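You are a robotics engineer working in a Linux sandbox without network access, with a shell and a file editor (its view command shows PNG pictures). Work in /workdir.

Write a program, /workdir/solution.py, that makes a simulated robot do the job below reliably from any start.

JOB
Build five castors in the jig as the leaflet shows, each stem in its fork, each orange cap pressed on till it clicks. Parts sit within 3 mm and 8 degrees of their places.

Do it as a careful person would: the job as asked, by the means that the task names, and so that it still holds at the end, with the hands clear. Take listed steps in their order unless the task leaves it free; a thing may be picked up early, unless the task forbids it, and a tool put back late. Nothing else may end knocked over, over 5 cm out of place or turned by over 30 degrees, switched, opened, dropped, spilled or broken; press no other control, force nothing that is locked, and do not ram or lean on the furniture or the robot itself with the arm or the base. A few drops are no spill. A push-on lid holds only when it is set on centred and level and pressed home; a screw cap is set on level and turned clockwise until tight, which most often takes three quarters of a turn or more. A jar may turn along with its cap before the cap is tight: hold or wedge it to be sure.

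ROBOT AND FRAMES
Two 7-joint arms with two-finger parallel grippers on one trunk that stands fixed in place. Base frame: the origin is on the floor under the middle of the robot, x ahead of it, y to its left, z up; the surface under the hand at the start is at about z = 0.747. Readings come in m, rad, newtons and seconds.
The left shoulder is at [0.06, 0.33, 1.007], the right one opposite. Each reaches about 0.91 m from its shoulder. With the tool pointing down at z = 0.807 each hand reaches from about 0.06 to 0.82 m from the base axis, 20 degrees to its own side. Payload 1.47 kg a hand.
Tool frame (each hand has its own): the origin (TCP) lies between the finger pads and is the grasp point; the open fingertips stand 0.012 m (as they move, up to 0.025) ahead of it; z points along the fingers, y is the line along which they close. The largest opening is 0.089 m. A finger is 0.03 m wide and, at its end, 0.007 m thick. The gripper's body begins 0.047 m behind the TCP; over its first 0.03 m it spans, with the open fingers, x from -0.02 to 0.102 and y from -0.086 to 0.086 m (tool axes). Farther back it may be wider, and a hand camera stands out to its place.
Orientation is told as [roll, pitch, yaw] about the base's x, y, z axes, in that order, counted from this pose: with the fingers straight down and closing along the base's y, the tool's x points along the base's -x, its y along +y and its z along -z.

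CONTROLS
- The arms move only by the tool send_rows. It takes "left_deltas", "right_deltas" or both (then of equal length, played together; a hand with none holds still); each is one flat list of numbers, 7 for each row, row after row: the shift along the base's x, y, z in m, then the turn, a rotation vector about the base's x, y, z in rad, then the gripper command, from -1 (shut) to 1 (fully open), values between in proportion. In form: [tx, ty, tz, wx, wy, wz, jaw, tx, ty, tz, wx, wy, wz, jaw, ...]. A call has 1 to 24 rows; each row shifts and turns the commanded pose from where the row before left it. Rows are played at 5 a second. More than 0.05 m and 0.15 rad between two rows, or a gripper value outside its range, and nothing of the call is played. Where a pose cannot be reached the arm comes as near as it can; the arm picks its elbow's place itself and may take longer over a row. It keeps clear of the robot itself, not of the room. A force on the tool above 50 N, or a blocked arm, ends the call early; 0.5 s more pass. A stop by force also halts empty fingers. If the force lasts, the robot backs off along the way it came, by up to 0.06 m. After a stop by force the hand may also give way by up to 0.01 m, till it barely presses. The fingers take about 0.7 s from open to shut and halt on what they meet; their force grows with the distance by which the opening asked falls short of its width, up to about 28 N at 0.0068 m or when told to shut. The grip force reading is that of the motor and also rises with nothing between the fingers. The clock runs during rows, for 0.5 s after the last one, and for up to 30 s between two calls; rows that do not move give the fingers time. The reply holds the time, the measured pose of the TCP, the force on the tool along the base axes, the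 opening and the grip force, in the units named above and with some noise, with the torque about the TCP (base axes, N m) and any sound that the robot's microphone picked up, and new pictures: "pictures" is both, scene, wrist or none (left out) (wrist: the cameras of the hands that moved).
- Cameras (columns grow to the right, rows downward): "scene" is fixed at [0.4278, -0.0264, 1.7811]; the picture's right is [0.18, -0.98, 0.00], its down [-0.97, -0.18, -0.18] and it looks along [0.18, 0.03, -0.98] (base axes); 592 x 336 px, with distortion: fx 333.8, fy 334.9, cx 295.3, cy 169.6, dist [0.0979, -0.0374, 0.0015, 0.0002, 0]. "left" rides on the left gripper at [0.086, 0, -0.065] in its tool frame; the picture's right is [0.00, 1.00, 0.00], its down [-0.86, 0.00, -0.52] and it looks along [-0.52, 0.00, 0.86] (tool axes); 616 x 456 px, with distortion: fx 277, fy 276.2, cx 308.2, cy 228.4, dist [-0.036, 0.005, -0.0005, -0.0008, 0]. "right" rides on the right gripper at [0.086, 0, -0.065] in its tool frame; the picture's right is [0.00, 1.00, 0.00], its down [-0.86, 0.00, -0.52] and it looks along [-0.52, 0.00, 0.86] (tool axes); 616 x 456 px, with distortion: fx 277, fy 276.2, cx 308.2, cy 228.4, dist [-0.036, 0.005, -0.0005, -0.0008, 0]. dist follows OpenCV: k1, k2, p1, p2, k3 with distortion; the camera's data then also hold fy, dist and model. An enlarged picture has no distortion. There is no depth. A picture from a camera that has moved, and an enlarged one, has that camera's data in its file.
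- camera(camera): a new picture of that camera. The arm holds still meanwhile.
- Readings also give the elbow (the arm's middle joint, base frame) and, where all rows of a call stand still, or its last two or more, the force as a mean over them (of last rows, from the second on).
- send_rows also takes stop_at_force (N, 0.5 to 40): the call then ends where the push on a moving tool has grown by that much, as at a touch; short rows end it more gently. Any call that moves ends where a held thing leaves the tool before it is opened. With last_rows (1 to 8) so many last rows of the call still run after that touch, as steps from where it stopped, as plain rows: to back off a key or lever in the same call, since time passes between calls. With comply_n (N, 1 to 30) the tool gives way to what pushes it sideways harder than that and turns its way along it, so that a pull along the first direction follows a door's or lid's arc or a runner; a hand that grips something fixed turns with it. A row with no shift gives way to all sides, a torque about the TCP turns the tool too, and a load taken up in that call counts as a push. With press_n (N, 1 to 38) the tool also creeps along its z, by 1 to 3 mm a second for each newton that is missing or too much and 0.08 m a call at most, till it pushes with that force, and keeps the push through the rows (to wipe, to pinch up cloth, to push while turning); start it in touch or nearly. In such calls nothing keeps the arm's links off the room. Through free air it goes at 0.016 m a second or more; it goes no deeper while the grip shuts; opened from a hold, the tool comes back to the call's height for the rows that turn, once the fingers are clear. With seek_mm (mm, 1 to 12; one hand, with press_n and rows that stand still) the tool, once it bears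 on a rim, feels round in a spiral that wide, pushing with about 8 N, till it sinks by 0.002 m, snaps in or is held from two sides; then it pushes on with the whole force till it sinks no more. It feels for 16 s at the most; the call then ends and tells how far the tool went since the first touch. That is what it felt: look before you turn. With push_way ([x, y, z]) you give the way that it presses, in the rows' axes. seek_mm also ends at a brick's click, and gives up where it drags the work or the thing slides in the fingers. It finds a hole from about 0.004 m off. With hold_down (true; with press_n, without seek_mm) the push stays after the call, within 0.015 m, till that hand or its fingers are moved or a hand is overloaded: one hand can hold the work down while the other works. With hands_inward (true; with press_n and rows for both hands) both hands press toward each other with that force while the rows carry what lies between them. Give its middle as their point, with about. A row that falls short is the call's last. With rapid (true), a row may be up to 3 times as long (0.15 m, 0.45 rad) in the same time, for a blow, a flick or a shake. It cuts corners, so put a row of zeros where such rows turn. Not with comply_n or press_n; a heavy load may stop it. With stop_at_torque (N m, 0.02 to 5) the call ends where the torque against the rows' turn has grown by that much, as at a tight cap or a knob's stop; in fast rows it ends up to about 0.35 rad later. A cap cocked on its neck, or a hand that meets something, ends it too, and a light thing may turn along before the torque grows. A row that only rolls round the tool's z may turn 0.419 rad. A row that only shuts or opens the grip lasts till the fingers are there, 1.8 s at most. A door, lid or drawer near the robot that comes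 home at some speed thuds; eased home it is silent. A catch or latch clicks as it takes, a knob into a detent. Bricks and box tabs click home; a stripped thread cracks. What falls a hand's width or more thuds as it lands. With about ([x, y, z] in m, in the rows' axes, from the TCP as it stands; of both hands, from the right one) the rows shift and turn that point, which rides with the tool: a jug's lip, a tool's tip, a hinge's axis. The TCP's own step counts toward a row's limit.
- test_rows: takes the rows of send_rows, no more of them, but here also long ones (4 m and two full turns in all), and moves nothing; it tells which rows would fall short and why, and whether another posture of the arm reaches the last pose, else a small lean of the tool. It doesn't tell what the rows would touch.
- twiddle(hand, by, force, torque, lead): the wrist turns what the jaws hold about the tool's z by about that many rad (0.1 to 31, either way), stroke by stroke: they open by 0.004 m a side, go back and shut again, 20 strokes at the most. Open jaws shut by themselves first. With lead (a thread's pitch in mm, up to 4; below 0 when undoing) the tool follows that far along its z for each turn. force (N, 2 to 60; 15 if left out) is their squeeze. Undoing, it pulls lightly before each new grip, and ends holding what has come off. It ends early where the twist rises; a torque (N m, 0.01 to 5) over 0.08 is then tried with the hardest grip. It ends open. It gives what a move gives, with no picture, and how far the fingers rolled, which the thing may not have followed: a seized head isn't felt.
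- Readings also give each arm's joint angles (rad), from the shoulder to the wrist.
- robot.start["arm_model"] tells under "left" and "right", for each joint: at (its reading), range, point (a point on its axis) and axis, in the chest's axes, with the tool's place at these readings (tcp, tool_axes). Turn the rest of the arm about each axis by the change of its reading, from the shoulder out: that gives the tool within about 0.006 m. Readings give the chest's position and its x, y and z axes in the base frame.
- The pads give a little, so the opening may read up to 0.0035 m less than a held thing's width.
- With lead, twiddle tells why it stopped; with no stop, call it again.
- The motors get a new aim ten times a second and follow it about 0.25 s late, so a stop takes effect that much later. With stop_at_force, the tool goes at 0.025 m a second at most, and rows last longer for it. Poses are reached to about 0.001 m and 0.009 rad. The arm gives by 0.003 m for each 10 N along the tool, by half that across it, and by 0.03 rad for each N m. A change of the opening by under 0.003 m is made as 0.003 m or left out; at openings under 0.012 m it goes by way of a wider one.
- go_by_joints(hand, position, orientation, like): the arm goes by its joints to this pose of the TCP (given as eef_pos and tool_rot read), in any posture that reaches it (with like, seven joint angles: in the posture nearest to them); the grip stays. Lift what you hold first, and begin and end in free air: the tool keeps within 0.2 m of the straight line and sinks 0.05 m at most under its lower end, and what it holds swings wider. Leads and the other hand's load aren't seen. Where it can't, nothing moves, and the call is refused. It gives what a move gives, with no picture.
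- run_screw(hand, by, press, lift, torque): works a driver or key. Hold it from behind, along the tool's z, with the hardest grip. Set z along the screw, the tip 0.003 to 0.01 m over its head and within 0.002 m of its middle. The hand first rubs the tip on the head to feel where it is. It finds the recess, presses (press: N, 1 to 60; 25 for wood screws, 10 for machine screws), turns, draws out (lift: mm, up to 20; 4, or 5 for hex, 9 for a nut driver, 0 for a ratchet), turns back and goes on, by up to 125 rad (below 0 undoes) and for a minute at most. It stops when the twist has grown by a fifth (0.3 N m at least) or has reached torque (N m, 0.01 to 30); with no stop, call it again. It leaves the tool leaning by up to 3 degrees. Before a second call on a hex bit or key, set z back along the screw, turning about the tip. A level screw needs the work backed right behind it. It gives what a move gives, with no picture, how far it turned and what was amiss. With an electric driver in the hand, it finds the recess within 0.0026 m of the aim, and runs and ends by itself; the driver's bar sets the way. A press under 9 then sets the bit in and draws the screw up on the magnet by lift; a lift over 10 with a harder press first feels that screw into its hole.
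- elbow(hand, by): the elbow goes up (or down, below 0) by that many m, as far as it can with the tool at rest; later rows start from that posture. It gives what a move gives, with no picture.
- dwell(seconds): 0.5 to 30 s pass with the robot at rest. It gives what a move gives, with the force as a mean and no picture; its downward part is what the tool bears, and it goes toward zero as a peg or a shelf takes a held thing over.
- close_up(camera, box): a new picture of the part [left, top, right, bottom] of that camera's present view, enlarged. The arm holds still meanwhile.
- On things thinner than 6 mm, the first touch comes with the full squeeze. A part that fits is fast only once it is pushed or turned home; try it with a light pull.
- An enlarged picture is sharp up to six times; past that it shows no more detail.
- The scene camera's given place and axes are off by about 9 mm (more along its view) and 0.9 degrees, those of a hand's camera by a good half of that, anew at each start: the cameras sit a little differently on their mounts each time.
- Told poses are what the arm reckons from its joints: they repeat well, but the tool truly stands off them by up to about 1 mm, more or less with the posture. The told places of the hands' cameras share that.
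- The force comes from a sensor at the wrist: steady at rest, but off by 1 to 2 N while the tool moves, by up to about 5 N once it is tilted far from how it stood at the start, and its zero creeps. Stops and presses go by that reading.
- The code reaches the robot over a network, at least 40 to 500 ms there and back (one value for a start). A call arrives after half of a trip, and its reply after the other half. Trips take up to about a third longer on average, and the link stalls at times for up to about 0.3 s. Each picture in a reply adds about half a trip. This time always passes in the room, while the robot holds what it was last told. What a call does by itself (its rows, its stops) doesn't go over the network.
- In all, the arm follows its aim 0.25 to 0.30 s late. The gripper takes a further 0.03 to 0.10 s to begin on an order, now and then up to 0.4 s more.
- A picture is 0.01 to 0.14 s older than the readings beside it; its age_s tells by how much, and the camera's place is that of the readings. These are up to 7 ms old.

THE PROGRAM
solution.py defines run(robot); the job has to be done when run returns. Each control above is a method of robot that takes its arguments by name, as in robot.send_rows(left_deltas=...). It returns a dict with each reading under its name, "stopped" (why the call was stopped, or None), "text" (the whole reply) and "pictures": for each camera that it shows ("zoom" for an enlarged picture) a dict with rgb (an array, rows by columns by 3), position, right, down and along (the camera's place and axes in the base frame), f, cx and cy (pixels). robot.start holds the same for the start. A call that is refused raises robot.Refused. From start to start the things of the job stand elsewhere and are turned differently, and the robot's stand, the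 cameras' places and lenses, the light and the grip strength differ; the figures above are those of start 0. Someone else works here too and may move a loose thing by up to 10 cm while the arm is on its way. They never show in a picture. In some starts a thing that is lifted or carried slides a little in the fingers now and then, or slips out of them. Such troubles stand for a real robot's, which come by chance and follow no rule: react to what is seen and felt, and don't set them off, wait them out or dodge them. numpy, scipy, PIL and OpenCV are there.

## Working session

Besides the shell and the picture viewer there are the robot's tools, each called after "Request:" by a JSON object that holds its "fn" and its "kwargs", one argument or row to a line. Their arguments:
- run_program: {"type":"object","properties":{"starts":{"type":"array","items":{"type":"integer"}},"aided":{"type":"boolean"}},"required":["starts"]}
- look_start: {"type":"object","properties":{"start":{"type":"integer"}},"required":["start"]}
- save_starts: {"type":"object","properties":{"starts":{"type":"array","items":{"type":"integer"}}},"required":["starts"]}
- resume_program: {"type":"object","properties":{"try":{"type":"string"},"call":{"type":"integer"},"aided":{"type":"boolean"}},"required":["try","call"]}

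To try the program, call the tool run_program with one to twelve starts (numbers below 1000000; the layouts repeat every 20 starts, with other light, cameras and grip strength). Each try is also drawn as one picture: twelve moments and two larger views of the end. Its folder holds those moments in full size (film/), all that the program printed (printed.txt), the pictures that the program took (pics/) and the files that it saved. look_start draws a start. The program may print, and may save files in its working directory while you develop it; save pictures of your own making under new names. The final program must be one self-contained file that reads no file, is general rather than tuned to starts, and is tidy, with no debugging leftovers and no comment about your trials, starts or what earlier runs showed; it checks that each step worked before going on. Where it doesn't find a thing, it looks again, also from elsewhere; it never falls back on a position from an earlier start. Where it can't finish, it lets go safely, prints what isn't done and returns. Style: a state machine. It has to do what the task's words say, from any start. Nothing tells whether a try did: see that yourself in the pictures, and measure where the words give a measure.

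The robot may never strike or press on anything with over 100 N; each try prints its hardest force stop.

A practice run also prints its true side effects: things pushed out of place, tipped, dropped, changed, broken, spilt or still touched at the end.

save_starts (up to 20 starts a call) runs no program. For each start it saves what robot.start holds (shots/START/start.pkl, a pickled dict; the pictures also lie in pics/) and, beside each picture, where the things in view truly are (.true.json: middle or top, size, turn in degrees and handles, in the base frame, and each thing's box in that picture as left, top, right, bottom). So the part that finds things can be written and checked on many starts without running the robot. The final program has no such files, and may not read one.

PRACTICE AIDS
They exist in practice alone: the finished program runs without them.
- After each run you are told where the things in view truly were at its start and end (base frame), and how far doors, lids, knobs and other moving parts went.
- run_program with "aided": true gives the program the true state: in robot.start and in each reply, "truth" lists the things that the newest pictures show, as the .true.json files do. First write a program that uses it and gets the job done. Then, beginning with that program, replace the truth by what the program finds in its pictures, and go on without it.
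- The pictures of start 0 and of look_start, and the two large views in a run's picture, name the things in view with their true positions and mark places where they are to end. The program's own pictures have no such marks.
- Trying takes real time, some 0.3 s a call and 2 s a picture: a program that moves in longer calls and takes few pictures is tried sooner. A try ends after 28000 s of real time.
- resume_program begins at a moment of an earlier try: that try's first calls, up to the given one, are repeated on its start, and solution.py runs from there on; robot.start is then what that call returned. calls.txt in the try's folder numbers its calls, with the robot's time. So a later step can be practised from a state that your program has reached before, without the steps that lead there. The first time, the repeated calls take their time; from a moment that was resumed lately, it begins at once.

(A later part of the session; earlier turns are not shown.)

```bash
cd /workdir; cat dev/p1_geometry.py dev/p2_vision.py
```

```text
"""Builds five twin-wheel castors in the jig, in the order of the leaflet:
axle wheels into the rings, bodies on the axles, plain wheels, then the caps."""
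import math
from dataclasses import dataclass
from enum import Enum, auto
from functools import lru_cache

import cv2
import numpy as np
from scipy import ndimage
from scipy.optimize import least_squares
from scipy.spatial import ConvexHull
from scipy.spatial.transform import Rotation

# ---------------------------------------------------------------------------
# Geometry
# ---------------------------------------------------------------------------

MM = 0.001
UP = np.array([0.0, 0.0, 1.0])
TOOL_DOWN = np.diag([-1.0, 1.0, -1.0])


def turn(vector):
    return Rotation.from_rotvec(vector).as_matrix()


def wrap(angle, period=2 * math.pi):
    return (angle + period / 2) % period - period / 2


def distance(a, b):
    """How far two points lie apart as seen from above."""
    return np.linalg.norm(np.subtract(a, b)[..., :2], axis=-1)


def angle_between(a, b):
    return math.acos(np.clip(a @ b, -1, 1))


def heading(angle):
    return np.array([math.cos(angle), math.sin(angle), 0.0])


def tool_axes(yaw, lean):
    """The tool turned about the vertical, its fingers leaning away from the camera."""
    return turn(UP * yaw) @ turn([0, -lean, 0]) @ TOOL_DOWN


def slope(tool):
    return angle_between(tool.R[:, 2], -UP)


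@dataclass(eq=False)
class Pose:
    p: np.ndarray
    R: np.ndarray

    @staticmethod
    def level(p, yaw=0.0):
        return Pose(np.array(p, float), turn(UP * yaw))

    def __call__(self, points):
        return np.asarray(points) @ self.R.T + self.p

    def __matmul__(self, other):
        return Pose(self(other.p), self.R @ other.R)

    def inverse(self):
        return Pose(-self.R.T @ self.p, self.R.T)

    def moved(self, twist):
        """Shifted by twist[:3] and turned about its own origin by twist[3:]."""
        return Pose(self.p + twist[:3], turn(twist[3:]) @ self.R)

    def twist_to(self, other):
        return np.r_[other.p - self.p, Rotation.from_matrix(other.R @ self.R.T).as_rotvec()]

    def raised(self, height):
        return Pose(self.p + UP * height, self.R)

    def stepped(self, x=0.0, y=0.0, z=0.0):
        """Shifted along its own axes."""
        return Pose(self([x, y, z]), self.R)

    @property
    def yaw(self):
        return math.atan2(self.R[1, 0] - self.R[0, 1], self.R[0, 0] + self.R[1, 1])

    @property
    def tilt(self):
        return angle_between(self.R[:, 2], UP)


# ---------------------------------------------------------------------------
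# Shapes of the parts (mm; origin in the middle of the part, z along the axle)
# ---------------------------------------------------------------------------

GREY, BLUE, ORANGE = range(3)


@dataclass(eq=False)
class Outline:
    """A convex solid, or a loop on a face; sign tells whether its inside is higher
    (1) or lower (-1) in the picture's channel than its outside, or either (0)."""
    points: np.ndarray
    channel: int = GREY
    sign: int = -1
    face: np.ndarray = None
    hole: bool = False


def loop(radius, z, count=40, start=0.0, end=360.0):
    a = np.radians(np.linspace(start, end, count, endpoint=end - start < 360))
    return np.stack([radius * np.cos(a), radius * np.sin(a), np.full(count, z)], 1) * MM


def lathe(*profile):
    return np.vstack([loop(radius, z) for radius, z in profile])


def along_stem(*profile):
    return lathe(*profile)[:, [2, 0, 1]] + STEM_OFFSET


def prism(corners, half):
    rim = np.vstack(np.linspace(corners, np.roll(corners, 1, 0), 3, endpoint=False))
    return np.array([(x, y, z) for x, y in rim for z in (-half, half)]) * MM


def arc(radii, half, start, end):
    return np.vstack([loop(r, z, 5, start, end) for r in radii for z in (-half, half)])


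STEM_OFFSET = np.array([0, -17.8, 0]) * MM

TYRE = Outline(lathe((23.3, -8), (24.7, -6.5), (25, 0), (24.7, 6.5), (23.3, 8)), sign=0)
WHEEL_FACES = [Outline(loop(21.4, 8), face=UP), Outline(loop(21.4, -8), face=-UP)]
AXLE = Outline(lathe((4, 8), (4, 48.4), (3.4, 49)), sign=0)
PLAIN_WHEEL_SHAPE = [TYRE, *WHEEL_FACES]
AXLE_WHEEL_SHAPE = [TYRE, AXLE, *WHEEL_FACES]
BODY_SHAPE = [
    Outline(lathe((21.8, -5.5), (21.8, 5.5))),
    Outline(prism([(0, -21.9), (19.4, -24.8), (30, -24.5), (30, -7), (27, -3), (0, 0)], 5.4)),
    Outline(along_stem((4, 16), (8.1, 20), (8.1, 40))),
    Outline(along_stem((5.5, 40), (5.5, 61), (4, 62.5)), sign=0),
    *(Outline(arc((27, 29.3), 16.6, a, a + 21.6)) for a in (-8.6, 13, 34.5, 56)),
    Outline(np.vstack([arc((27,), 5.5, -8.6, 77.6), arc((0,), 5.5, 0, 0)])),
]
CAP_SHAPE = [Outline(lathe((11, -5.3), (11, 2.5), (8.85, 4.8)), ORANGE, 1)]
RING_SHAPE = [Outline(lathe((29.5, 0), (29.5, 5.6)), BLUE, 1),
              *(Outline(loop(r, z), BLUE, -1, UP, hole=True) for r, z in ((25.4, 0), (25.4, 3.7), (27.2, 5.6)))]
FORK_SHAPE = [Outline(prism([(46.5, -29.5), (54.5, -29.5), (54.5, -6.5), (46.5, -6.5)], 14.5) + UP * 0.0145, BLUE, 1)]
PEG_SHAPE = [Outline(lathe((7, -19), (7, -8))), Outline(lathe((3.3, -8), (3.3, 6))),
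             Outline(prism([(46, -25), (54, -25), (54, -11), (46, -11)], 6.5) - UP * 0.012)]

# The jig's frame lies on its plate, amid the five rings, with x along the stems.
RINGS = np.array([(-42, -85, 0), (-42, 0, 0), (-42, 85, 0), (63, -42.5, 0), (63, 42.5, 0)]) * MM
TABLE, BOARDS = -0.012, -0.004
SLABS = np.array([(-77, -127, 131, 127, 0), (-87, 147, 300, 298, -4), (-87, -298, 300, -143, -4)]) * MM


def headroom(jig, points, margin=0.0):
    """How high points lie over the table, or over the plate or a board if they are within margin of it."""
    local = jig.inverse()(points)
    ground = np.full(local.shape[:-1], TABLE)
    for slab in SLABS:
        over = ((local[..., :2] > slab[:2] - margin) & (local[..., :2] < slab[2:4] + margin)).all(-1)
        ground[over] = slab[4]
    return local[..., 2] - ground


def points_of(shape):
    return np.vstack([outline.points for outline in shape])


# ---------------------------------------------------------------------------
# The gripper, and the ways in which it can hold each part
# ---------------------------------------------------------------------------

ALL_YAWS = np.radians(np.arange(0, 360, 8))
LEANS = (0, 0.08, 0.16, -0.16, 0.22, 0.28, -0.28, 0.34, 0.42, 0.5)


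def fingertip(gap):
    """How far the fingertips stand ahead of the TCP; they swing on 55 mm links."""
    return math.sqrt(0.055 ** 2 - (gap / 2 - 0.0089) ** 2) - 0.030


def gripper_boxes(gap):
    """Lowest and highest corners, in the tool's frame, of the camera, the wrist, the palm and the fingers."""
    tip, pad = fingertip(gap), gap / 2
    boxes = [((0.024, -0.045, -0.1), (0.102, 0.045, -0.047)), ((-0.055, -0.055, -0.25), (0.055, 0.055, -0.1)),
             ((-0.03, -0.09, -0.1), (0.024, 0.09, -0.045))]
    for side in (-1, 1):
        for inner, outer, back, front in ((0, 0.008, 0.045, 0), (0, 0.016, 0.045, 0.014), (0.002, 0.045, 0.09, 0.036)):
            boxes.append(((-0.0155, side * (pad + inner), tip - back), (0.0155, side * (pad + outer), tip - front)))
    return np.sort(np.array(boxes), axis=1)


@lru_cache
def gripper_points(gap, count=6):
    """A grid of points in each of the gripper's boxes."""
    shares = np.stack(np.meshgrid(*[np.linspace(0, 1, count)] * 3), -1).reshape(-1, 3)
    return np.vstack([low + shares * (high - low) for low, high in gripper_boxes(gap)])


@dataclass(eq=False)
class Grip:
    tool: Pose  # in the part's frame
    width: float
    opening: float

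    @property
    def slant(self):
        """The angle between the fingers and the axle."""
        return math.pi - self.tool.tilt


def grips_from_end(contact, depth, width, opening, yaws=ALL_YAWS, leans=LEANS, flip=0.0, aside=0.0):
    """Grips along the axle, with the fingertips reaching past the point of contact by depth.
    Leaning fingers are set aside by so much, which brings their lower corners nearer to it."""
    grips = []
    for lean in leans:
        for yaw in np.multiply(yaws, math.cos(flip)):
            tool = Pose(contact, turn([flip, 0, 0]) @ tool_axes(yaw, lean))
            ahead = depth - (0.013 - aside) * abs(lean) - fingertip(width)
            grips.append(Grip(tool.stepped(x=-aside * np.sign(lean), z=ahead), width, opening))
    return grips


def grips_from_side(contact, depth, width, opening, across, ways, asides=(0,)):
    """Grips that close across one direction, with the fingers pointing more or less one of the ways."""
    tools = [Pose(contact, np.array([np.cross(across, way), across, way]).T @ turn([0, lean, 0]) @ turn(UP * roll))
             for way in ways for roll in (0, math.pi) for lean in np.arange(-0.75, 0.8, 0.25)]
    return [Grip(tool.stepped(x=aside, z=depth - fingertip(width)), width, opening)
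            for tool in tools for aside in asides]


def grips_around(contact, depth, width, opening, axis=UP, asides=(0,)):
    """Grips across a cylinder, from all around it."""
    ways = [turn(axis * roll) @ [0, 1, 0] for roll in ALL_YAWS]
    return [grip for way in ways
            for grip in grips_from_side(contact, depth, width, opening, np.cross(axis, way), [way], asides)]


@dataclass(eq=False)
class Kind:
    """A sort of part, and how it is handled."""
    name: str
    shape: list
    rest: float          # height of its origin over the board
    seated: float        # the same over the jig's plate, once it is in place
    travel: float        # how far it slides into its place
    grips: list          # those with which it can be set in
    rescue_grips: list   # those for when it has fallen over
    round: bool = True


ORIGIN = np.zeros(3)
COMPASS = [heading(quarter * math.pi / 2) for quarter in range(4)]
HOOD = heading(0.61)
HUB_AND_HOOD = HOOD * 0.0037, 0.0065, 0.051, 0.066, np.radians([125, 135, 145, -55, -45, -65])
ON_EDGE = (grips_around(ORIGIN, 0.007, 0.050, 0.064)
           + grips_from_side(ORIGIN, -0.008, 0.016, 0.032, UP, COMPASS))
AXLE_WHEEL = Kind('axle wheel', AXLE_WHEEL_SHAPE, rest=0.008, seated=0.008, travel=0.006,
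                  grips=grips_from_end(UP * 0.035, 0.015, 0.008, 0.034),
                  rescue_grips=ON_EDGE + grips_around(UP * 0.035, 0.005, 0.008, 0.024)
                  + grips_from_end(ORIGIN, 0.004, 0.050, 0.064, flip=math.pi))
BODY = Kind('body', BODY_SHAPE, rest=0.019, seated=0.025, travel=0.041, round=False,
            grips=grips_from_end(*HUB_AND_HOOD),
            rescue_grips=grips_from_end(*HUB_AND_HOOD, flip=math.pi)
            + grips_around(STEM_OFFSET + [0.058, 0, 0], 0.005, 0.011, 0.024, axis=heading(0))
            + grips_around(STEM_OFFSET + [0.066, 0, 0], 0.005, 0.011, 0.022, axis=heading(0))
            + grips_from_side(HOOD * 0.028, 0.009, 0.033, 0.046, UP, [-HOOD])
            + grips_from_side(ORIGIN, 0.004, 0.017, 0.032, UP, [HOOD]))
PLAIN_WHEEL = Kind('plain wheel', PLAIN_WHEEL_SHAPE, rest=0.008, seated=0.042, travel=0.023,
                   grips=grips_from_end(ORIGIN, 0.006, 0.050, 0.062), rescue_grips=ON_EDGE)
CAP = Kind('cap', CAP_SHAPE, rest=0.0053, seated=0.0555, travel=0.007,
           grips=grips_from_end(ORIGIN, 0.0038, 0.022, 0.036, aside=0.008),
           rescue_grips=grips_around(ORIGIN, 0.003, 0.022, 0.036, asides=(-0.011, 0, 0.011))
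           + grips_from_side(ORIGIN, -0.003, 0.010, 0.022, UP, COMPASS)
           + grips_from_end(ORIGIN, -0.0016, 0.022, 0.036, leans=[0], flip=math.pi))
LEAFLET = (AXLE_WHEEL, BODY, PLAIN_WHEEL, CAP)


@dataclass(eq=False)
class Part:
    kind: Kind
    pose: Pose
    support: float = 1.0  # the share of its edges that the pictures showed

    @property
    def points(self):
        return self.pose(points_of(self.kind.shape))

    @property
    def figure(self):
        return self.kind.shape, self.pose


# ---------------------------------------------------------------------------
# Seeing
# ---------------------------------------------------------------------------

class View:
    """One picture; that of a hand camera comes with the pose of the tool that carried it."""

    def __init__(self, picture, tool=None, gap=0.0, mount=np.zeros(6)):
        self.tool, self.gap = tool, gap
        axes = np.array([picture['right'], picture['down'], picture['along']], float).T
        self.told = Pose(np.array(picture['position'], float), Rotation.from_matrix(axes).as_matrix())
        self.focal = np.array([picture['f'], picture.get('fy', picture['f'])])
        self.centre = np.array([picture['cx'], picture['cy']])
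        self.dist = np.array(picture.get('dist', np.zeros(5)), float)
        self.remount(mount)
        rgb = cv2.GaussianBlur(np.asarray(picture['rgb'], np.float32), (0, 0), 0.6) + 6
        r, g, b = cv2.split(rgb)
        self.channels = np.stack([(r + g + b) / 3, (b - r) / (b + r), 2 * (r - g) / (r + g + 200)])

    def remount(self, mount):
        self.camera = self.told @ Pose(mount[:3], turn(mount[3:]))

    def project(self, points):
        q = (points - self.camera.p) @ self.camera.R
        x, y = np.moveaxis(q[..., :2] / np.maximum(q[..., 2:], 0.005), -1, 0)
        k1, k2, p1, p2, k3 = self.dist
        rr = np.minimum(x * x + y * y, 4)
        gain = 1 + rr * (k1 + rr * (k2 + rr * k3))
        u = x * gain + 2 * p1 * x * y + p2 * (rr + 2 * x * x)
        v = y * gain + 2 * p2 * x * y + p1 * (rr + 2 * y * y)
        return np.stack([u, v], -1) * self.focal + self.centre

    def values(self, channel, pixels):
        index = np.broadcast_to(channel, pixels.shape[:-1])
        return ndimage.map_coordinates(self.channels, [index, pixels[..., 1], pixels[..., 0]],
                                       order=1, mode='nearest')

    def shows(self, points, margin=6):
        """Which points lie in the picture and are not behind the gripper."""
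        pixels = self.project(points)
        size = np.array(self.channels.shape[:0:-1])
        clear = ((pixels > margin) & (pixels < size - margin)).all(-1)
        if self.tool is None:
            return clear
        to_tool = self.tool.inverse()
        eye = to_tool(self.camera.p)
        way = to_tool(points) - eye + 1e-9
        for low, high in gripper_boxes(self.gap)[2:]:
            ta, tb = (low - eye) / way, (high - eye) / way
            enter, leave = np.minimum(ta, tb).max(-1), np.maximum(ta, tb).min(-1)
            clear &= (enter > leave) | (enter > 1.15) | (leave < 0)
        return clear

    def plan(self, channel, low, high, z, step, screens=()):
        """The picture laid out on the level plane at z, and where it shows that plane."""
        x, y = np.meshgrid(np.arange(low[0], high[0], step), np.arange(low[1], high[1], step), indexing='ij')
        points = np.stack([x, y, np.full_like(x, z)], -1)
        pixels, shown = self.project(points), self.shows(points)
        for polygon in silhouettes(self, screens):
            shown &= ~inside(polygon, pixels, 3.0)
        return self.values(channel, pixels), shown


def hull_of(pixels):
    return cv2.convexHull(pixels.astype(np.float32), returnPoints=False)[:, 0]


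def sides_of(polygon):
    """Length and outward normal of each side of a convex polygon."""
    side = np.roll(polygon, -1, 0) - polygon
    length = np.linalg.norm(side, axis=1) + 1e-9
    normal = np.stack([side[:, 1], -side[:, 0]], 1) / length[:, None]
    return length, normal * np.sign(np.sum((polygon - polygon.mean(0)) * normal))


def inside(polygon, pixels, margin):
    normal = sides_of(polygon)[1]
    return (pixels @ normal.T - (polygon * normal).sum(1) < margin).all(-1)


def silhouettes(view, things):
    """The polygons that things, given as (shape, pose), cover in the picture."""
    pixels = [view.project(pose(o.points)) for shape, pose in things for o in shape if o.face is None]
    return [p[hull_of(p)] for p in pixels]


class Edges:
    """Points along the edges that a shape should show in a view."""

    def __init__(self, view, shape, pose, screens=(), spacing=3.0):
        self.view = view
        eye = pose.inverse()(view.camera.p)
        drawn = [o for o in shape if o.face is None or o.face @ (eye - o.points[0]) > 0.02]
        pixels = [view.project(pose(o.points)) for o in drawn]
        hulls = [hull_of(p) for p in pixels]
        solids = {k: pixels[k][hulls[k]] for k, o in enumerate(drawn) if o.face is None}
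        covered = silhouettes(view, screens)
        columns = []
        for k, outline in enumerate(drawn):
            corners = outline.points[hulls[k]]
            length, normal = sides_of(pixels[k][hulls[k]])
            run = np.r_[0, np.cumsum(length)]
            at = np.linspace(0, run[-1], int(np.clip(run[-1] / spacing, 12, 150)), endpoint=False)
            side = np.searchsorted(run, at, 'right') - 1
            share = ((at - run[side]) / length[side])[:, None]
            points = corners[side] * (1 - share) + np.roll(corners, -1, 0)[side] * share
            spots = view.project(pose(points))
            keep = view.shows(pose(points))
            for j, polygon in solids.items():
                if j != k and (drawn[j] is AXLE or (outline.face is None and outline is not AXLE)):
                    keep &= ~inside(polygon, spots, 1.0)
            for j, other in enumerate(drawn):
                if j != k and outline.hole and other.hole:
                    keep &= inside(pixels[j][hulls[j]], spots, 0.0)
            for polygon in covered:
                keep &= ~inside(polygon, spots, 3.0)
            count = keep.sum()
            columns.append((points[keep], normal[side][keep], np.full(count, outline.channel),
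                            np.full(count, outline.sign), np.full(count, k)))
        self.points, self.normals, self.channel, self.sign, self.outline = map(np.concatenate, zip(*columns))

    def contrast(self, pixels, reach):
        """The step across each edge, in the sense expected, and its strength, 1 being a clear edge.
        A change of tint adds to the strength, as it tells a thing from a shadow."""
        extra = (slice(None),) + (None,) * (pixels.ndim - 2)
        offset, channel, sign = self.normals[extra] * reach, self.channel[extra], self.sign[extra]
        inner, outer = self.view.values(channel, pixels - offset), self.view.values(channel, pixels + offset)
        step = np.where(sign == 0, np.abs(inner - outer), sign * (inner - outer))
        tint = np.abs(self.view.values(BLUE, pixels - offset) - self.view.values(BLUE, pixels + offset)) * (step > 0)
        return step, np.where(channel == GREY, step / (0.12 * (inner + outer)) + tint / 0.1, step / 0.1)

    def match(self, pose, twists, reach):
        """How well the picture agrees with the shape when it is moved by each twist (0 to 1)."""
        points = np.einsum('kij,nj->nki', turn(twists[:, 3:]), self.points @ pose.R.T) + pose.p + twists[:, :3]
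        weight = np.where(self.sign == 0, 0.4, 1.0)
        return weight @ np.tanh(self.contrast(self.view.project(points), reach)[1] / 3) / max(weight.sum(), 8)

    def snap(self, pose, width):
        """Finds the true edge within width pixels of each point."""
        steps = np.arange(-width - 0.5, width + 0.6, 0.5)
        pixels = self.view.project(pose(self.points))
        step, strength = self.contrast(pixels[:, None] + steps[:, None] * self.normals[:, None], 1.0)
        peak = (step[:, 1:-1] >= step[:, :-2]) & (step[:, 1:-1] >= step[:, 2:])
        merit = peak * np.minimum(strength[:, 1:-1], 2.5) * np.exp(-0.5 * (steps[1:-1] / width) ** 2)
        best, row = np.argmax(merit, 1) + 1, np.arange(len(pixels))
        before, top, after = (step[row, best + k] for k in (-1, 0, 1))
        self.offset = steps[best] + 0.25 * (before - after) / np.minimum(before - 2 * top + after, -1e-9)
        self.offset = np.clip(self.offset, -width - 1, width + 1)
        self.target = pixels + self.offset[:, None] * self.normals
        self.found = merit[row, best - 1] > 0.25
        self.weight = self.found * np.minimum(strength[row, best], 1) * np.where(self.sign == 0, 0.6, 1)
        return self

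    def misfit(self, pose):
        return self.weight * ((self.view.project(pose(self.points)) - self.target) * self.normals).sum(1)


@dataclass
class Fit:
    pose: Pose
    support: float
    count: int


def fit(views, shape, pose, freedom, screens=(), widths=(5, 3, 2, 2)):
    """Moves the shape along the twists in freedom, each as long as the pose may
    well be off, till its edges lie on those of the pictures."""
    start, freedom = pose, np.array(freedom, float)
    amount = np.zeros(len(freedom))
    for width in widths:
        edges = [Edges(view, shape, pose, screens).snap(pose, width) for view in views]

        def misfit(x):
            trial = start.moved(x @ freedom)
            return np.concatenate([e.misfit(trial) for e in edges] + [0.3 * x])

        amount = least_squares(misfit, amount, loss='cauchy', f_scale=width / 5, max_nfev=12).x
        pose = start.moved(amount @ freedom)
    edges = [Edges(view, shape, pose, screens).snap(pose, widths[-1]) for view in views]
    good = np.concatenate([e.found & (np.abs(e.offset) < 0.6 * widths[-1]) for e in edges])
    weight = np.concatenate([np.where(e.sign == 0, 0.4, 1.0) for e in edges])
    return Fit(pose, float(weight @ good / max(weight.sum(), 15)), len(good))


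def scan(view, shape, pose, freedom, counts, screens=(), reach=2.5):
    """The best of a grid of poses that spans each twist of freedom both ways, and its match."""
    axes = np.meshgrid(*(np.linspace(-1, 1, n) for n in counts), indexing='ij')
    twists = np.stack([a.ravel() for a in axes], 1) @ np.array(freedom, float)
    match = Edges(view, shape, pose, screens, spacing=2 * reach).match(pose, twists, reach)
    return pose.moved(twists[np.argmax(match)]), float(match.max())


def wander(views, shape, pose, freedom, screens=()):
    """Closes in on the best pose by trying ever smaller random twists, and gives its match."""
    random = np.random.default_rng(0)
    for spread, reach in ((1, 5), (1, 4), (0.6, 4), (0.5, 3), (0.3, 3), (0.2, 2)):
        twists = random.normal(0, spread, (300, len(freedom))) @ np.array(freedom)
        twists[0] = 0
        match = np.mean([Edges(view, shape, pose, screens, spacing=7).match(pose, twists, reach) for view in views], 0)
        pose = pose.moved(twists[np.argsort(match)[-4:]].mean(0))
    return pose, float(match.max())


def shift(way, length):
    return np.r_[np.asarray(way) * length, 0, 0, 0]


def spin(axis, angle):
    return np.r_[0, 0, 0, np.asarray(axis) * angle]


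def on_plane(length):
    return [shift([1, 0, 0], length), shift([0, 1, 0], length)]


def in_space(length):
    return on_plane(length) + [shift(UP, length)]
```

```bash
cd /workdir; cat dev/p3_find.py dev/p4_arm.py
```

```text
# ---------------------------------------------------------------------------
# Finding the jig and the parts
# ---------------------------------------------------------------------------

SURE, LIKELY = 0.7, 0.55
AXLE_SEEN = 0.33


def find_jig(view, near, span, heights):
    """The pose at which the five blue rings match the picture best, if they do."""
    step, half = 0.003, 42
    low = near - span - half * step
    grid = np.stack(np.meshgrid(*[np.arange(-half, half + 1) * step] * 2, indexing='ij'), -1)
    best, found = 0.3, None
    for z in heights:
        blue, shown = view.plan(BLUE, low, near + span + half * step, z, step)
        blue = np.clip(blue - ndimage.grey_opening(blue, 7), 0, 0.25) * shown
        blue = cv2.GaussianBlur(blue.astype(np.float32), (0, 0), 1)
        for yaw in np.radians(np.arange(0, 360, 4)):
            centres = Pose.level([0, 0, 0], yaw)(RINGS)[:, :2]
            radius = np.linalg.norm(grid[:, :, None] - centres, axis=-1).min(-1)
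            template = np.exp(-0.5 * ((radius - 0.028) / 0.004) ** 2).astype(np.float32)
            match = cv2.matchTemplate(blue, template, cv2.TM_CCOEFF_NORMED)
            cell = np.unravel_index(np.argmax(match), match.shape)
            if match[cell] > best:
                best, found = match[cell], Pose.level([*(low[:2] + (np.array(cell) + half) * step), z], yaw)
    return found


def calibrate(views, jig):
    """The camera's true place on its mount and the jig's pose, from several views of the rings,
    with the share of the rings' edges that they explain."""
    pattern = [Outline(RING_SHAPE[0].points + ring, BLUE, 1) for ring in RINGS]
    seen = []
    for view in views:
        rough = scan(view, pattern, jig, on_plane(0.016) + [shift(UP, 0.012)], (17, 17, 7))[0]
        seen.append([fit([view], RING_SHAPE, rough @ Pose.level(ring), in_space(0.003)).pose for ring in RINGS])

    def unpack(x):
        for view in views:
            view.remount(x[:6])
        pose = jig.moved(np.r_[x[6:9], UP * x[9]])
        return pose, [pose @ Pose.level(ring) for ring in RINGS]

    def misfit(x):
        rings = unpack(x)[1]
        return np.concatenate([e.misfit(rings[k]) + e.weight * e.sign * x[10] for k, e in edges] + [20 * x[:10]])

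    x = np.zeros(11)
    for width, scale in ((2, 5.0), (3, 0.6), (2, 0.4), (2, 0.4)):
        edges = [(k, Edges(view, RING_SHAPE, ring, spacing=5).snap(ring, width))
                 for view, rings in zip(views, seen) for k, ring in enumerate(rings)]
        x = least_squares(misfit, x, loss='cauchy', f_scale=scale, x_scale=[MM] * 10 + [0.1]).x
        pose, rings = unpack(x)
        seen = [rings] * len(views)
    return x[:6], pose, np.concatenate([e.found & (np.abs(e.offset) < 1.2) for _, e in edges]).mean()


def blobs(view, kind, near, span, level, screens=(), least=0.06):
    """Where the picture shows something of a part's colour and size, the plainest first."""
    step = 0.002
    channel, radius, z = (ORANGE, 0.011, level + 0.008) if kind is CAP else (GREY, 0.021, level + 0.018)
    image, shown = view.plan(channel, near - span, near + span, z, step, screens)
    if channel == GREY:
        image = -np.log(image) / 2.5

    def blurred(size):
        return (ndimage.gaussian_filter(image * shown, size * radius / step)
                / (ndimage.gaussian_filter(shown * 1.0, size * radius / step) + 0.02))

    image = image - np.median(image[shown]) if shown.any() else image
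    relief = (blurred(0.55) - blurred(1.4)) * shown
    peaks = (relief == ndimage.maximum_filter(relief, int(radius / step) * 2 + 1)) & (relief > least)
    cells = sorted(np.argwhere(peaks), key=lambda cell: -relief[tuple(cell)])
    return [np.r_[near[:2] - span + cell * step, z] for cell in cells]


def has_axle(view, pose):
    """How clearly an axle stands out from a wheel."""
    heights = np.arange(0.012, 0.047, 0.002)
    across = np.cross(pose.R[:, 2], pose.p - view.camera.p)
    across /= np.linalg.norm(across) + 1e-9
    line = pose(np.outer(heights, UP))
    seen = view.shows(line)
    grey = view.values(GREY, view.project(line[:, None] + np.outer([-6.5, -2.5, 0, 2.5, 6.5], across) * MM))
    step = np.abs(np.log(grey[:, [1, 3]] / grey[:, [0, 4]])).sum(1)
    return float(np.median(step[seen])) if seen.any() else 0.0


def is_reversed(views, pose):
    """Whether a cap lies the other way round, going by the face in which its bore shows."""
    votes = 0
    for view in views:
        facing = pose.R[:, 2] @ (view.camera.p - pose.p)
        middle, rim = (view.values(GREY, view.project(pose(loop(r, math.copysign(5, facing))))) for r in (1.5, 7))
        votes += facing * (math.log(rim.mean() / middle.mean()) - 0.15)
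    return votes > 0


def swivel(kind, pose, angle):
    return [] if kind.round else [spin(pose.R[:, 2], angle)]


def any_way(kind, pose, length, angle):
    return in_space(length) + [spin(pose.R[:, 0], angle), spin(pose.R[:, 1], angle)] + swivel(kind, pose, angle)


def refit(views, kind, pose, span, screens=()):
    """Finds a part anew that has kept its height and its tilt, and lies within span of the pose."""
    count = 2 * math.ceil(span / 0.0015) + 1
    twist = swivel(kind, pose, 0.15)
    pose = scan(views[-1], kind.shape, pose, on_plane(span) + twist, (count, count) + (5,) * len(twist), screens)[0]
    result = fit(views, kind.shape, pose, on_plane(0.003) + twist, screens)
    return Part(kind, result.pose, result.support)


def identify(view, spot, level):
    """The wheel or body that explains a dark spot best."""
    wheel = refit([view], PLAIN_WHEEL, Pose.level([*spot[:2], level + PLAIN_WHEEL.rest]), 0.016)
    if has_axle(view, wheel.pose) > AXLE_SEEN:
        wheel = refit([view], AXLE_WHEEL, wheel.pose, 0.0015)
    if wheel.support > 0.78:
        return wheel
    trials = [Pose.level([*spot[:2], level + BODY.rest], yaw).stepped(x=-0.012)
              for yaw in np.radians(np.arange(0, 360, 15))]
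    matches = sorted((scan(view, BODY_SHAPE, trial, on_plane(0.027), (19, 19), reach=3) for trial in trials),
                     key=lambda match: -match[1])
    return max(wheel, *(refit([view], BODY, pose, 0.004) for pose, _ in matches[:2]), key=lambda part: part.support)


def find_parts(view, near, span, level):
    """The parts that the picture shows standing on the level, within span of a point."""
    found = [identify(view, spot, level) for spot in blobs(view, BODY, near, span, level)]
    found += [refit([view], CAP, Pose.level([*spot[:2], level + CAP.rest]), 0.005)
              for spot in blobs(view, CAP, near, span, level)]
    return [part for part in found if part.support > SURE and view.shows(part.points).mean() > 0.85]


def settle(views, kind, pose, jig):
    """Fits a part that lies about so to several views; it is taken to lie level,
    and in its place on the board or on a floor, where the pictures allow that."""
    free = fit(views, kind.shape, pose, any_way(kind, pose, 0.004, 0.1))
    pose = free.pose
    if (kind is PLAIN_WHEEL and pose.tilt > math.pi / 2) or (kind is CAP and is_reversed(views, pose)):
        pose = pose.moved(spin(pose.R[:, 0], math.pi))
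        pose = fit(views, kind.shape, pose, any_way(kind, pose, 0.002, 0.1)).pose
    plumb = UP * np.sign(pose.R[2, 2])
    if angle_between(pose.R[:, 2], plumb) > (0.07 if kind is not CAP else 0.75 if plumb[2] > 0 else 0.3):
        return Part(kind, pose, free.support)
    pose = Pose(pose.p, Rotation.align_vectors([plumb], [pose.R[:, 2]])[0].as_matrix() @ pose.R)
    result = fit(views, kind.shape, pose, in_space(0.003) + swivel(kind, pose, 0.1))
    gap = jig.p[2] + BOARDS + kind.rest - result.pose.p[2]
    if abs(gap) > 0.002 or kind is not BODY or plumb[2] < 0:
        gap = -headroom(jig, Part(kind, result.pose).points, -0.002).min()
    if abs(gap) < 0.0035:
        result = fit(views, kind.shape, result.pose.raised(gap), on_plane(0.003) + swivel(kind, pose, 0.1))
    return Part(kind, result.pose, result.support)


def examine(views, part, jig):
    """A known part as closer views show it."""
    kind = part.kind
    pose = refit(views[-1:], kind, part.pose, 0.006).pose
    options = [settle(views, kind, pose, jig)]
    if options[0].support < 0.8:
        pose = wander(views, kind.shape, pose, any_way(kind, pose, 0.003, 0.15))[0]
        options += [settle(views, kind, pose, jig), settle(views, kind, part.pose, jig)]
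    return max(options, key=lambda option: option.support)


def skin_and_air(kind, random, count=90):
    """Points just inside the dark or orange bulk of a part, and points in the air around it."""
    solids = [o.points for o in kind.shape if o.face is None and o.sign] or [points_of(WHEEL_FACES)]
    corners = np.vstack(solids)
    points = random.uniform(corners.min(0) - 0.01, corners.max(0) + 0.01, (8000, 3))
    planes = [ConvexHull(solid).equations for solid in solids]
    height = np.min([(points @ plane[:, :3].T + plane[:, 3]).max(1) for plane in planes], 0)
    return points[(-0.002 < height) & (height < 0)][:count], points[(0.004 < height) & (height < 0.008)][:count]


def carve(views, kind, points):
    """How far each point looks like the part's bulk in all the views (0 to 1)."""
    looks = []
    for view in views:
        pixels = view.project(points)
        if kind is CAP:
            value = view.values(ORANGE, pixels)
            looks.append((value - np.median(value)) / 0.25)
        else:
            value = np.log(view.values(GREY, pixels))
            dark, light = np.percentile(value, [3, 70])
            looks.append(1.4 * (light - value) / (light - dark))
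    return ndimage.gaussian_filter(np.clip(np.min(looks, 0), 0, 1), 0.8)


def guesses(views, kind, spot, jig, taken, count=30):
    """Poses near the spot in which a part fills the bulk that the views show, clear of the points taken."""
    step, random = 0.002, np.random.default_rng(0)
    low = np.r_[spot[:2] - 0.09, jig.p[2] - 0.02]
    grid = low + step * np.stack(np.meshgrid(*map(np.arange, (90, 90, 58)), indexing='ij'), -1)
    bulk = carve(views, kind, grid)
    room = bulk.copy()
    for point in taken[distance(taken, spot) < 0.12]:
        room[np.linalg.norm((grid - point) * [1, 1, 2.5], axis=-1) < 0.02] = -1
    room[headroom(jig, grid) < -0.002] = -2
    skin, air = skin_and_air(kind, random)
    middle = skin.mean(0)

    def score(places, axes):
        cells = ((np.vstack([skin, air]) - middle) @ axes.transpose(0, 2, 1) + (places - low)[:, None]) / step
        cells = np.ravel_multi_index(np.moveaxis((cells + 0.5).astype(int), -1, 0), bulk.shape, mode='clip')
        return room.take(cells[:, :len(skin)]).mean(1) - 0.7 * bulk.take(cells[:, len(skin):]).mean(1)

    odds = (np.maximum(room, 0.01) ** 3 * np.exp(-0.5 * (distance(grid, spot) / 0.016) ** 2)).ravel()
    places = random.choice(grid.reshape(-1, 3), 20000, p=odds / odds.sum())
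    axes = Rotation.from_quat(random.normal(size=(len(places), 4))).as_matrix()
    scores = score(places, axes)
    for keep, spread in ((3000, 1), (3000, 1), (1000, 0.8), (1000, 0.6), (600, 0.4), (600, 0.3)):
        best = np.argsort(-scores)[:keep]
        places, axes, scores = places[best], axes[best], scores[best]
        for _ in range(8):
            twists = random.normal(0, spread, (2, keep, 3))
            trial = places + 0.004 * twists[0], turn(0.25 * twists[1]) @ axes
            new = score(*trial)
            better = new > scores
            places[better], axes[better], scores[better] = trial[0][better], trial[1][better], new[better]
    marks = np.array([UP, -UP]) * 0.025 if kind.round else skin
    poses = []
    for k in np.argsort(-scores):
        pose = Pose(places[k] - axes[k] @ middle, axes[k])
        if len(poses) < count and all(np.abs(pose(marks) - other(marks)).max() > 0.01 for other in poses):
            poses.append(pose)
    return poses


def locate(views, kind, spot, jig, taken):
    """The likely poses of a part that lies near the spot in any way."""
    trials = [wander(views, kind.shape, pose, any_way(kind, pose, 0.003, 0.15))
              for pose in guesses(views, kind, spot, jig, taken)]
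    parts = [settle(views, kind, pose, jig) for pose, _ in sorted(trials, key=lambda trial: -trial[1])[:8]]
    return [part for part in parts if headroom(jig, part.points, -0.002).min() > -0.004
            and (kind is not AXLE_WHEEL or max(has_axle(view, part.pose) for view in views) > AXLE_SEEN)]


def track(view, kind, held, search=False):
    """A held part's pose in the tool's frame, as an enlarged picture shows it."""
    x, y, z = view.tool.R.T
    pose = view.tool @ held
    swing = spin(y, 1) + shift(np.cross(y, pose.p - view.tool([0, 0, 0.018])), 1)
    if search:
        ways = [shift(x, 0.006), shift(z, 0.01)] + ([] if kind.round else [0.25 * swing, spin(pose.R[:, 2], 0.2)])
        pose = scan(view, kind.shape, pose, ways, (7, 13, 7, 5)[:len(ways)], reach=5)[0]
    ways = [shift(x, 0.0005), shift(y, 0.0003), shift(z, 0.001), 0.005 * swing]
    if not kind.round:
        ways += [spin(pose.R[:, 2], 0.02), spin(x, 0.005)]
    result = fit([view], kind.shape, pose, ways, widths=(8, 5, 3, 3))
    return Part(kind, view.tool.inverse() @ result.pose, result.support)


# ---------------------------------------------------------------------------
# The arms
# ---------------------------------------------------------------------------

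FULL_OPENING = 0.0888
CAMERA = np.array([0.086, 0, -0.064])
STILL = np.zeros(6)


def angles_of(tool):
    return Rotation.from_matrix(tool.R @ TOOL_DOWN).as_euler('xyz')


def axes_of(angles):
    return Rotation.from_euler('xyz', angles).as_matrix() @ TOOL_DOWN


class Arm:
    """One arm with its gripper and its camera."""

    def __init__(self, robot, hand):
        self.robot, self.hand = robot, hand
        self.side = 1 if hand == 'left' else -1
        chest = Pose(np.array(robot.start['chest position']), np.array(robot.start['chest axes']).T)
        self.shoulder = chest(robot.start['arm_model'][hand]['point'][0])
        self.mount = np.zeros(6)  # how the camera sits off its told place
        self.jig = None           # where this arm finds the jig
        self.opening = FULL_OPENING
        self.clicked = False
        self.read(robot.start)

    def read(self, reply):
        self.tool = Pose(np.array(reply[self.hand + '_eef_pos']), axes_of(reply[self.hand + '_tool_rot']))
        self.gap = reply[self.hand + '_finger_gap']
        self.joints = reply[self.hand + '_joint angles']
        self.stopped = reply['stopped']
        self.clicked |= any(word in str(reply.get('heard')) for word in ('snap', 'click'))

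    def bearing(self, point):
        return math.atan2(point[1] - self.shoulder[1], point[0] - self.shoulder[0])

    def roll(self, tool):
        """How far the wrist is turned from its stop, at which the camera faces the shoulder."""
        return (angles_of(tool)[2] - self.bearing(tool.p)) % (2 * math.pi)

    def stretch(self, tool):
        """The distance from the shoulder to the wrist."""
        flange = tool.p - 0.2466 * tool.R[:, 2] - self.shoulder
        along = flange @ tool.R[:, 2]
        return math.hypot(math.sqrt(flange @ flange - along ** 2) - 0.076, along)

    def reaches(self, tool):
        return 0.25 < self.stretch(tool) < 0.641 and 0.25 < self.roll(tool) < 2 * math.pi - 0.25

    def drawn_in(self, tool):
        """The pose, moved toward the shoulder if it would stretch the arm."""
        for _ in range(4):
            tool = tool.moved(shift(heading(self.bearing(tool.p)), min(0.63 - self.stretch(tool), 0)))
        return tool

    @property
    def wrist_flipped(self):
        return abs(self.joints[4]) > 1.8 and self.joints[5] < 0

    def is_at(self, target):
        off = self.tool.twist_to(target)
        return np.linalg.norm(off[:3]) < 0.005 and np.linalg.norm(off[3:]) < 0.05

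    def send(self, rows, **options):
        jaw = 2 * self.opening / FULL_OPENING - 1
        for first in range(0, len(rows), 24):
            deltas = [float(value) for row in rows[first:first + 24] for value in (*row, jaw)]
            self.read(self.robot.send_rows(**{self.hand + '_deltas': deltas}, pictures='none', **options))
            if self.stopped:
                return False
        return True

    def move(self, *targets, step=0.04, settle=0, **options):
        """Goes through the poses in straight lines and tells whether it got to the last one."""
        rows = []
        for start, target in zip([self.tool, *targets], targets):
            twist = start.twist_to(target)
            count = math.ceil(max(np.linalg.norm(twist[:3]) / step, np.linalg.norm(twist[3:]) / 0.13, 1))
            rows += [twist / count] * count
        return self.send(rows + [STILL] * settle, **options) and self.is_at(targets[-1])

    def sweep(self, start, target):
        """Poses from start to target on the way round that keeps the wrist off its stop."""
        roll = math.pi + self.side * self.joints[6]
        roll += wrap(self.roll(start) - roll)
        yaw = self.roll(target) + self.bearing(target.p) - roll - self.bearing(start.p)
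        rest = start.moved(spin(UP, yaw)).twist_to(target)
        shares = np.linspace(0, 1, 2 + int(abs(yaw) / 0.65))[1:-1]
        between = [self.drawn_in(start.moved(spin(UP, share * yaw)).moved(share * rest)) for share in shares]
        return [start, *between, target]

    def go_by_joints(self, tool, like):
        try:
            self.read(self.robot.go_by_joints(hand=self.hand, position=tool.p.tolist(),
                                              orientation=angles_of(tool).tolist(), like=like))
        except self.robot.Refused:
            return False
        return self.is_at(tool)

    def take_posture(self, tool):
        """Goes to a pose in free air with the elbow up and the wrist clear of its stops."""
        like = [-self.side * self.bearing(tool.p), 0.2, 0, 1.9, 0, 1.2, self.side * (self.roll(tool) - math.pi)]
        return self.go_by_joints(tool, like) or self.move(*self.sweep(self.tool, tool))

    def face_other_hand(self, tool):
        return self.go_by_joints(tool, [0.2, 0.1, 0, 2.3, 1.5, 1.4, 0])

    def set_fingers(self, opening):
        self.opening = opening
        return self.send([STILL])

    def shut_on(self, grip):
        """Shuts the fingers step by step, as they could wedge on a slanting face."""
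        for opening in np.arange(self.opening - 0.004, grip.width - 0.002, -0.004):
            if not self.set_fingers(opening):
                return False
        return self.set_fingers(0) and self.holds(grip)

    def holds(self, grip):
        return abs(self.gap - grip.width) < 0.0035

    def look(self):
        return View(self.robot.camera(camera=self.hand)['pictures'][self.hand], self.tool, self.gap, self.mount)

    def look_between_fingers(self):
        picture = self.robot.close_up(camera=self.hand, box=[168, 180, 448, 387])['pictures']['zoom']
        return View(picture, self.tool, self.gap, self.mount)

    def viewpoint(self, point, roll, lean, way):
        """The pose in which the camera has the point in the open, above the fingers."""
        yaw = self.bearing(point) + roll
        axes, slant = tool_axes(yaw, lean), 0.38 + lean
        camera = point + way * (math.cos(slant) * UP - math.sin(slant) * heading(yaw))
        return Pose(camera - axes @ CAMERA, axes)

    def viewpoints(self, point, way, count):
        """Poses within reach that show the point from above and then from sides far apart."""
        options = [self.viewpoint(point, roll, lean, way)
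                   for lean in (-0.25, 0, 0.2, 0.35, 0.5) for roll in (1.6, 1.0, 0.4, 2.4, 3.2, 4.0, 5.0, 5.8)]
        options = [tool for tool in options if self.reaches(tool)] or options[-6:-5]
        chosen = options[:1]
        while len(chosen) < count:
            chosen.append(max(options, key=lambda tool: min(
                distance(tool(CAMERA), other(CAMERA)) for other in chosen) - 0.4 * max(slope(tool), 0.25)))
        return chosen[:1] + sorted(chosen[1:], key=self.roll)

    def waiting_pose(self, point):
        return Pose(point + [0, self.side * 0.05, 0], tool_axes(self.bearing(point) + 2.5, 0))

    def resting_pose(self):
        bearing = self.side * 0.35
        return Pose(self.shoulder + 0.48 * heading(bearing) - 0.03 * UP, tool_axes(bearing + 0.6, 0))
```

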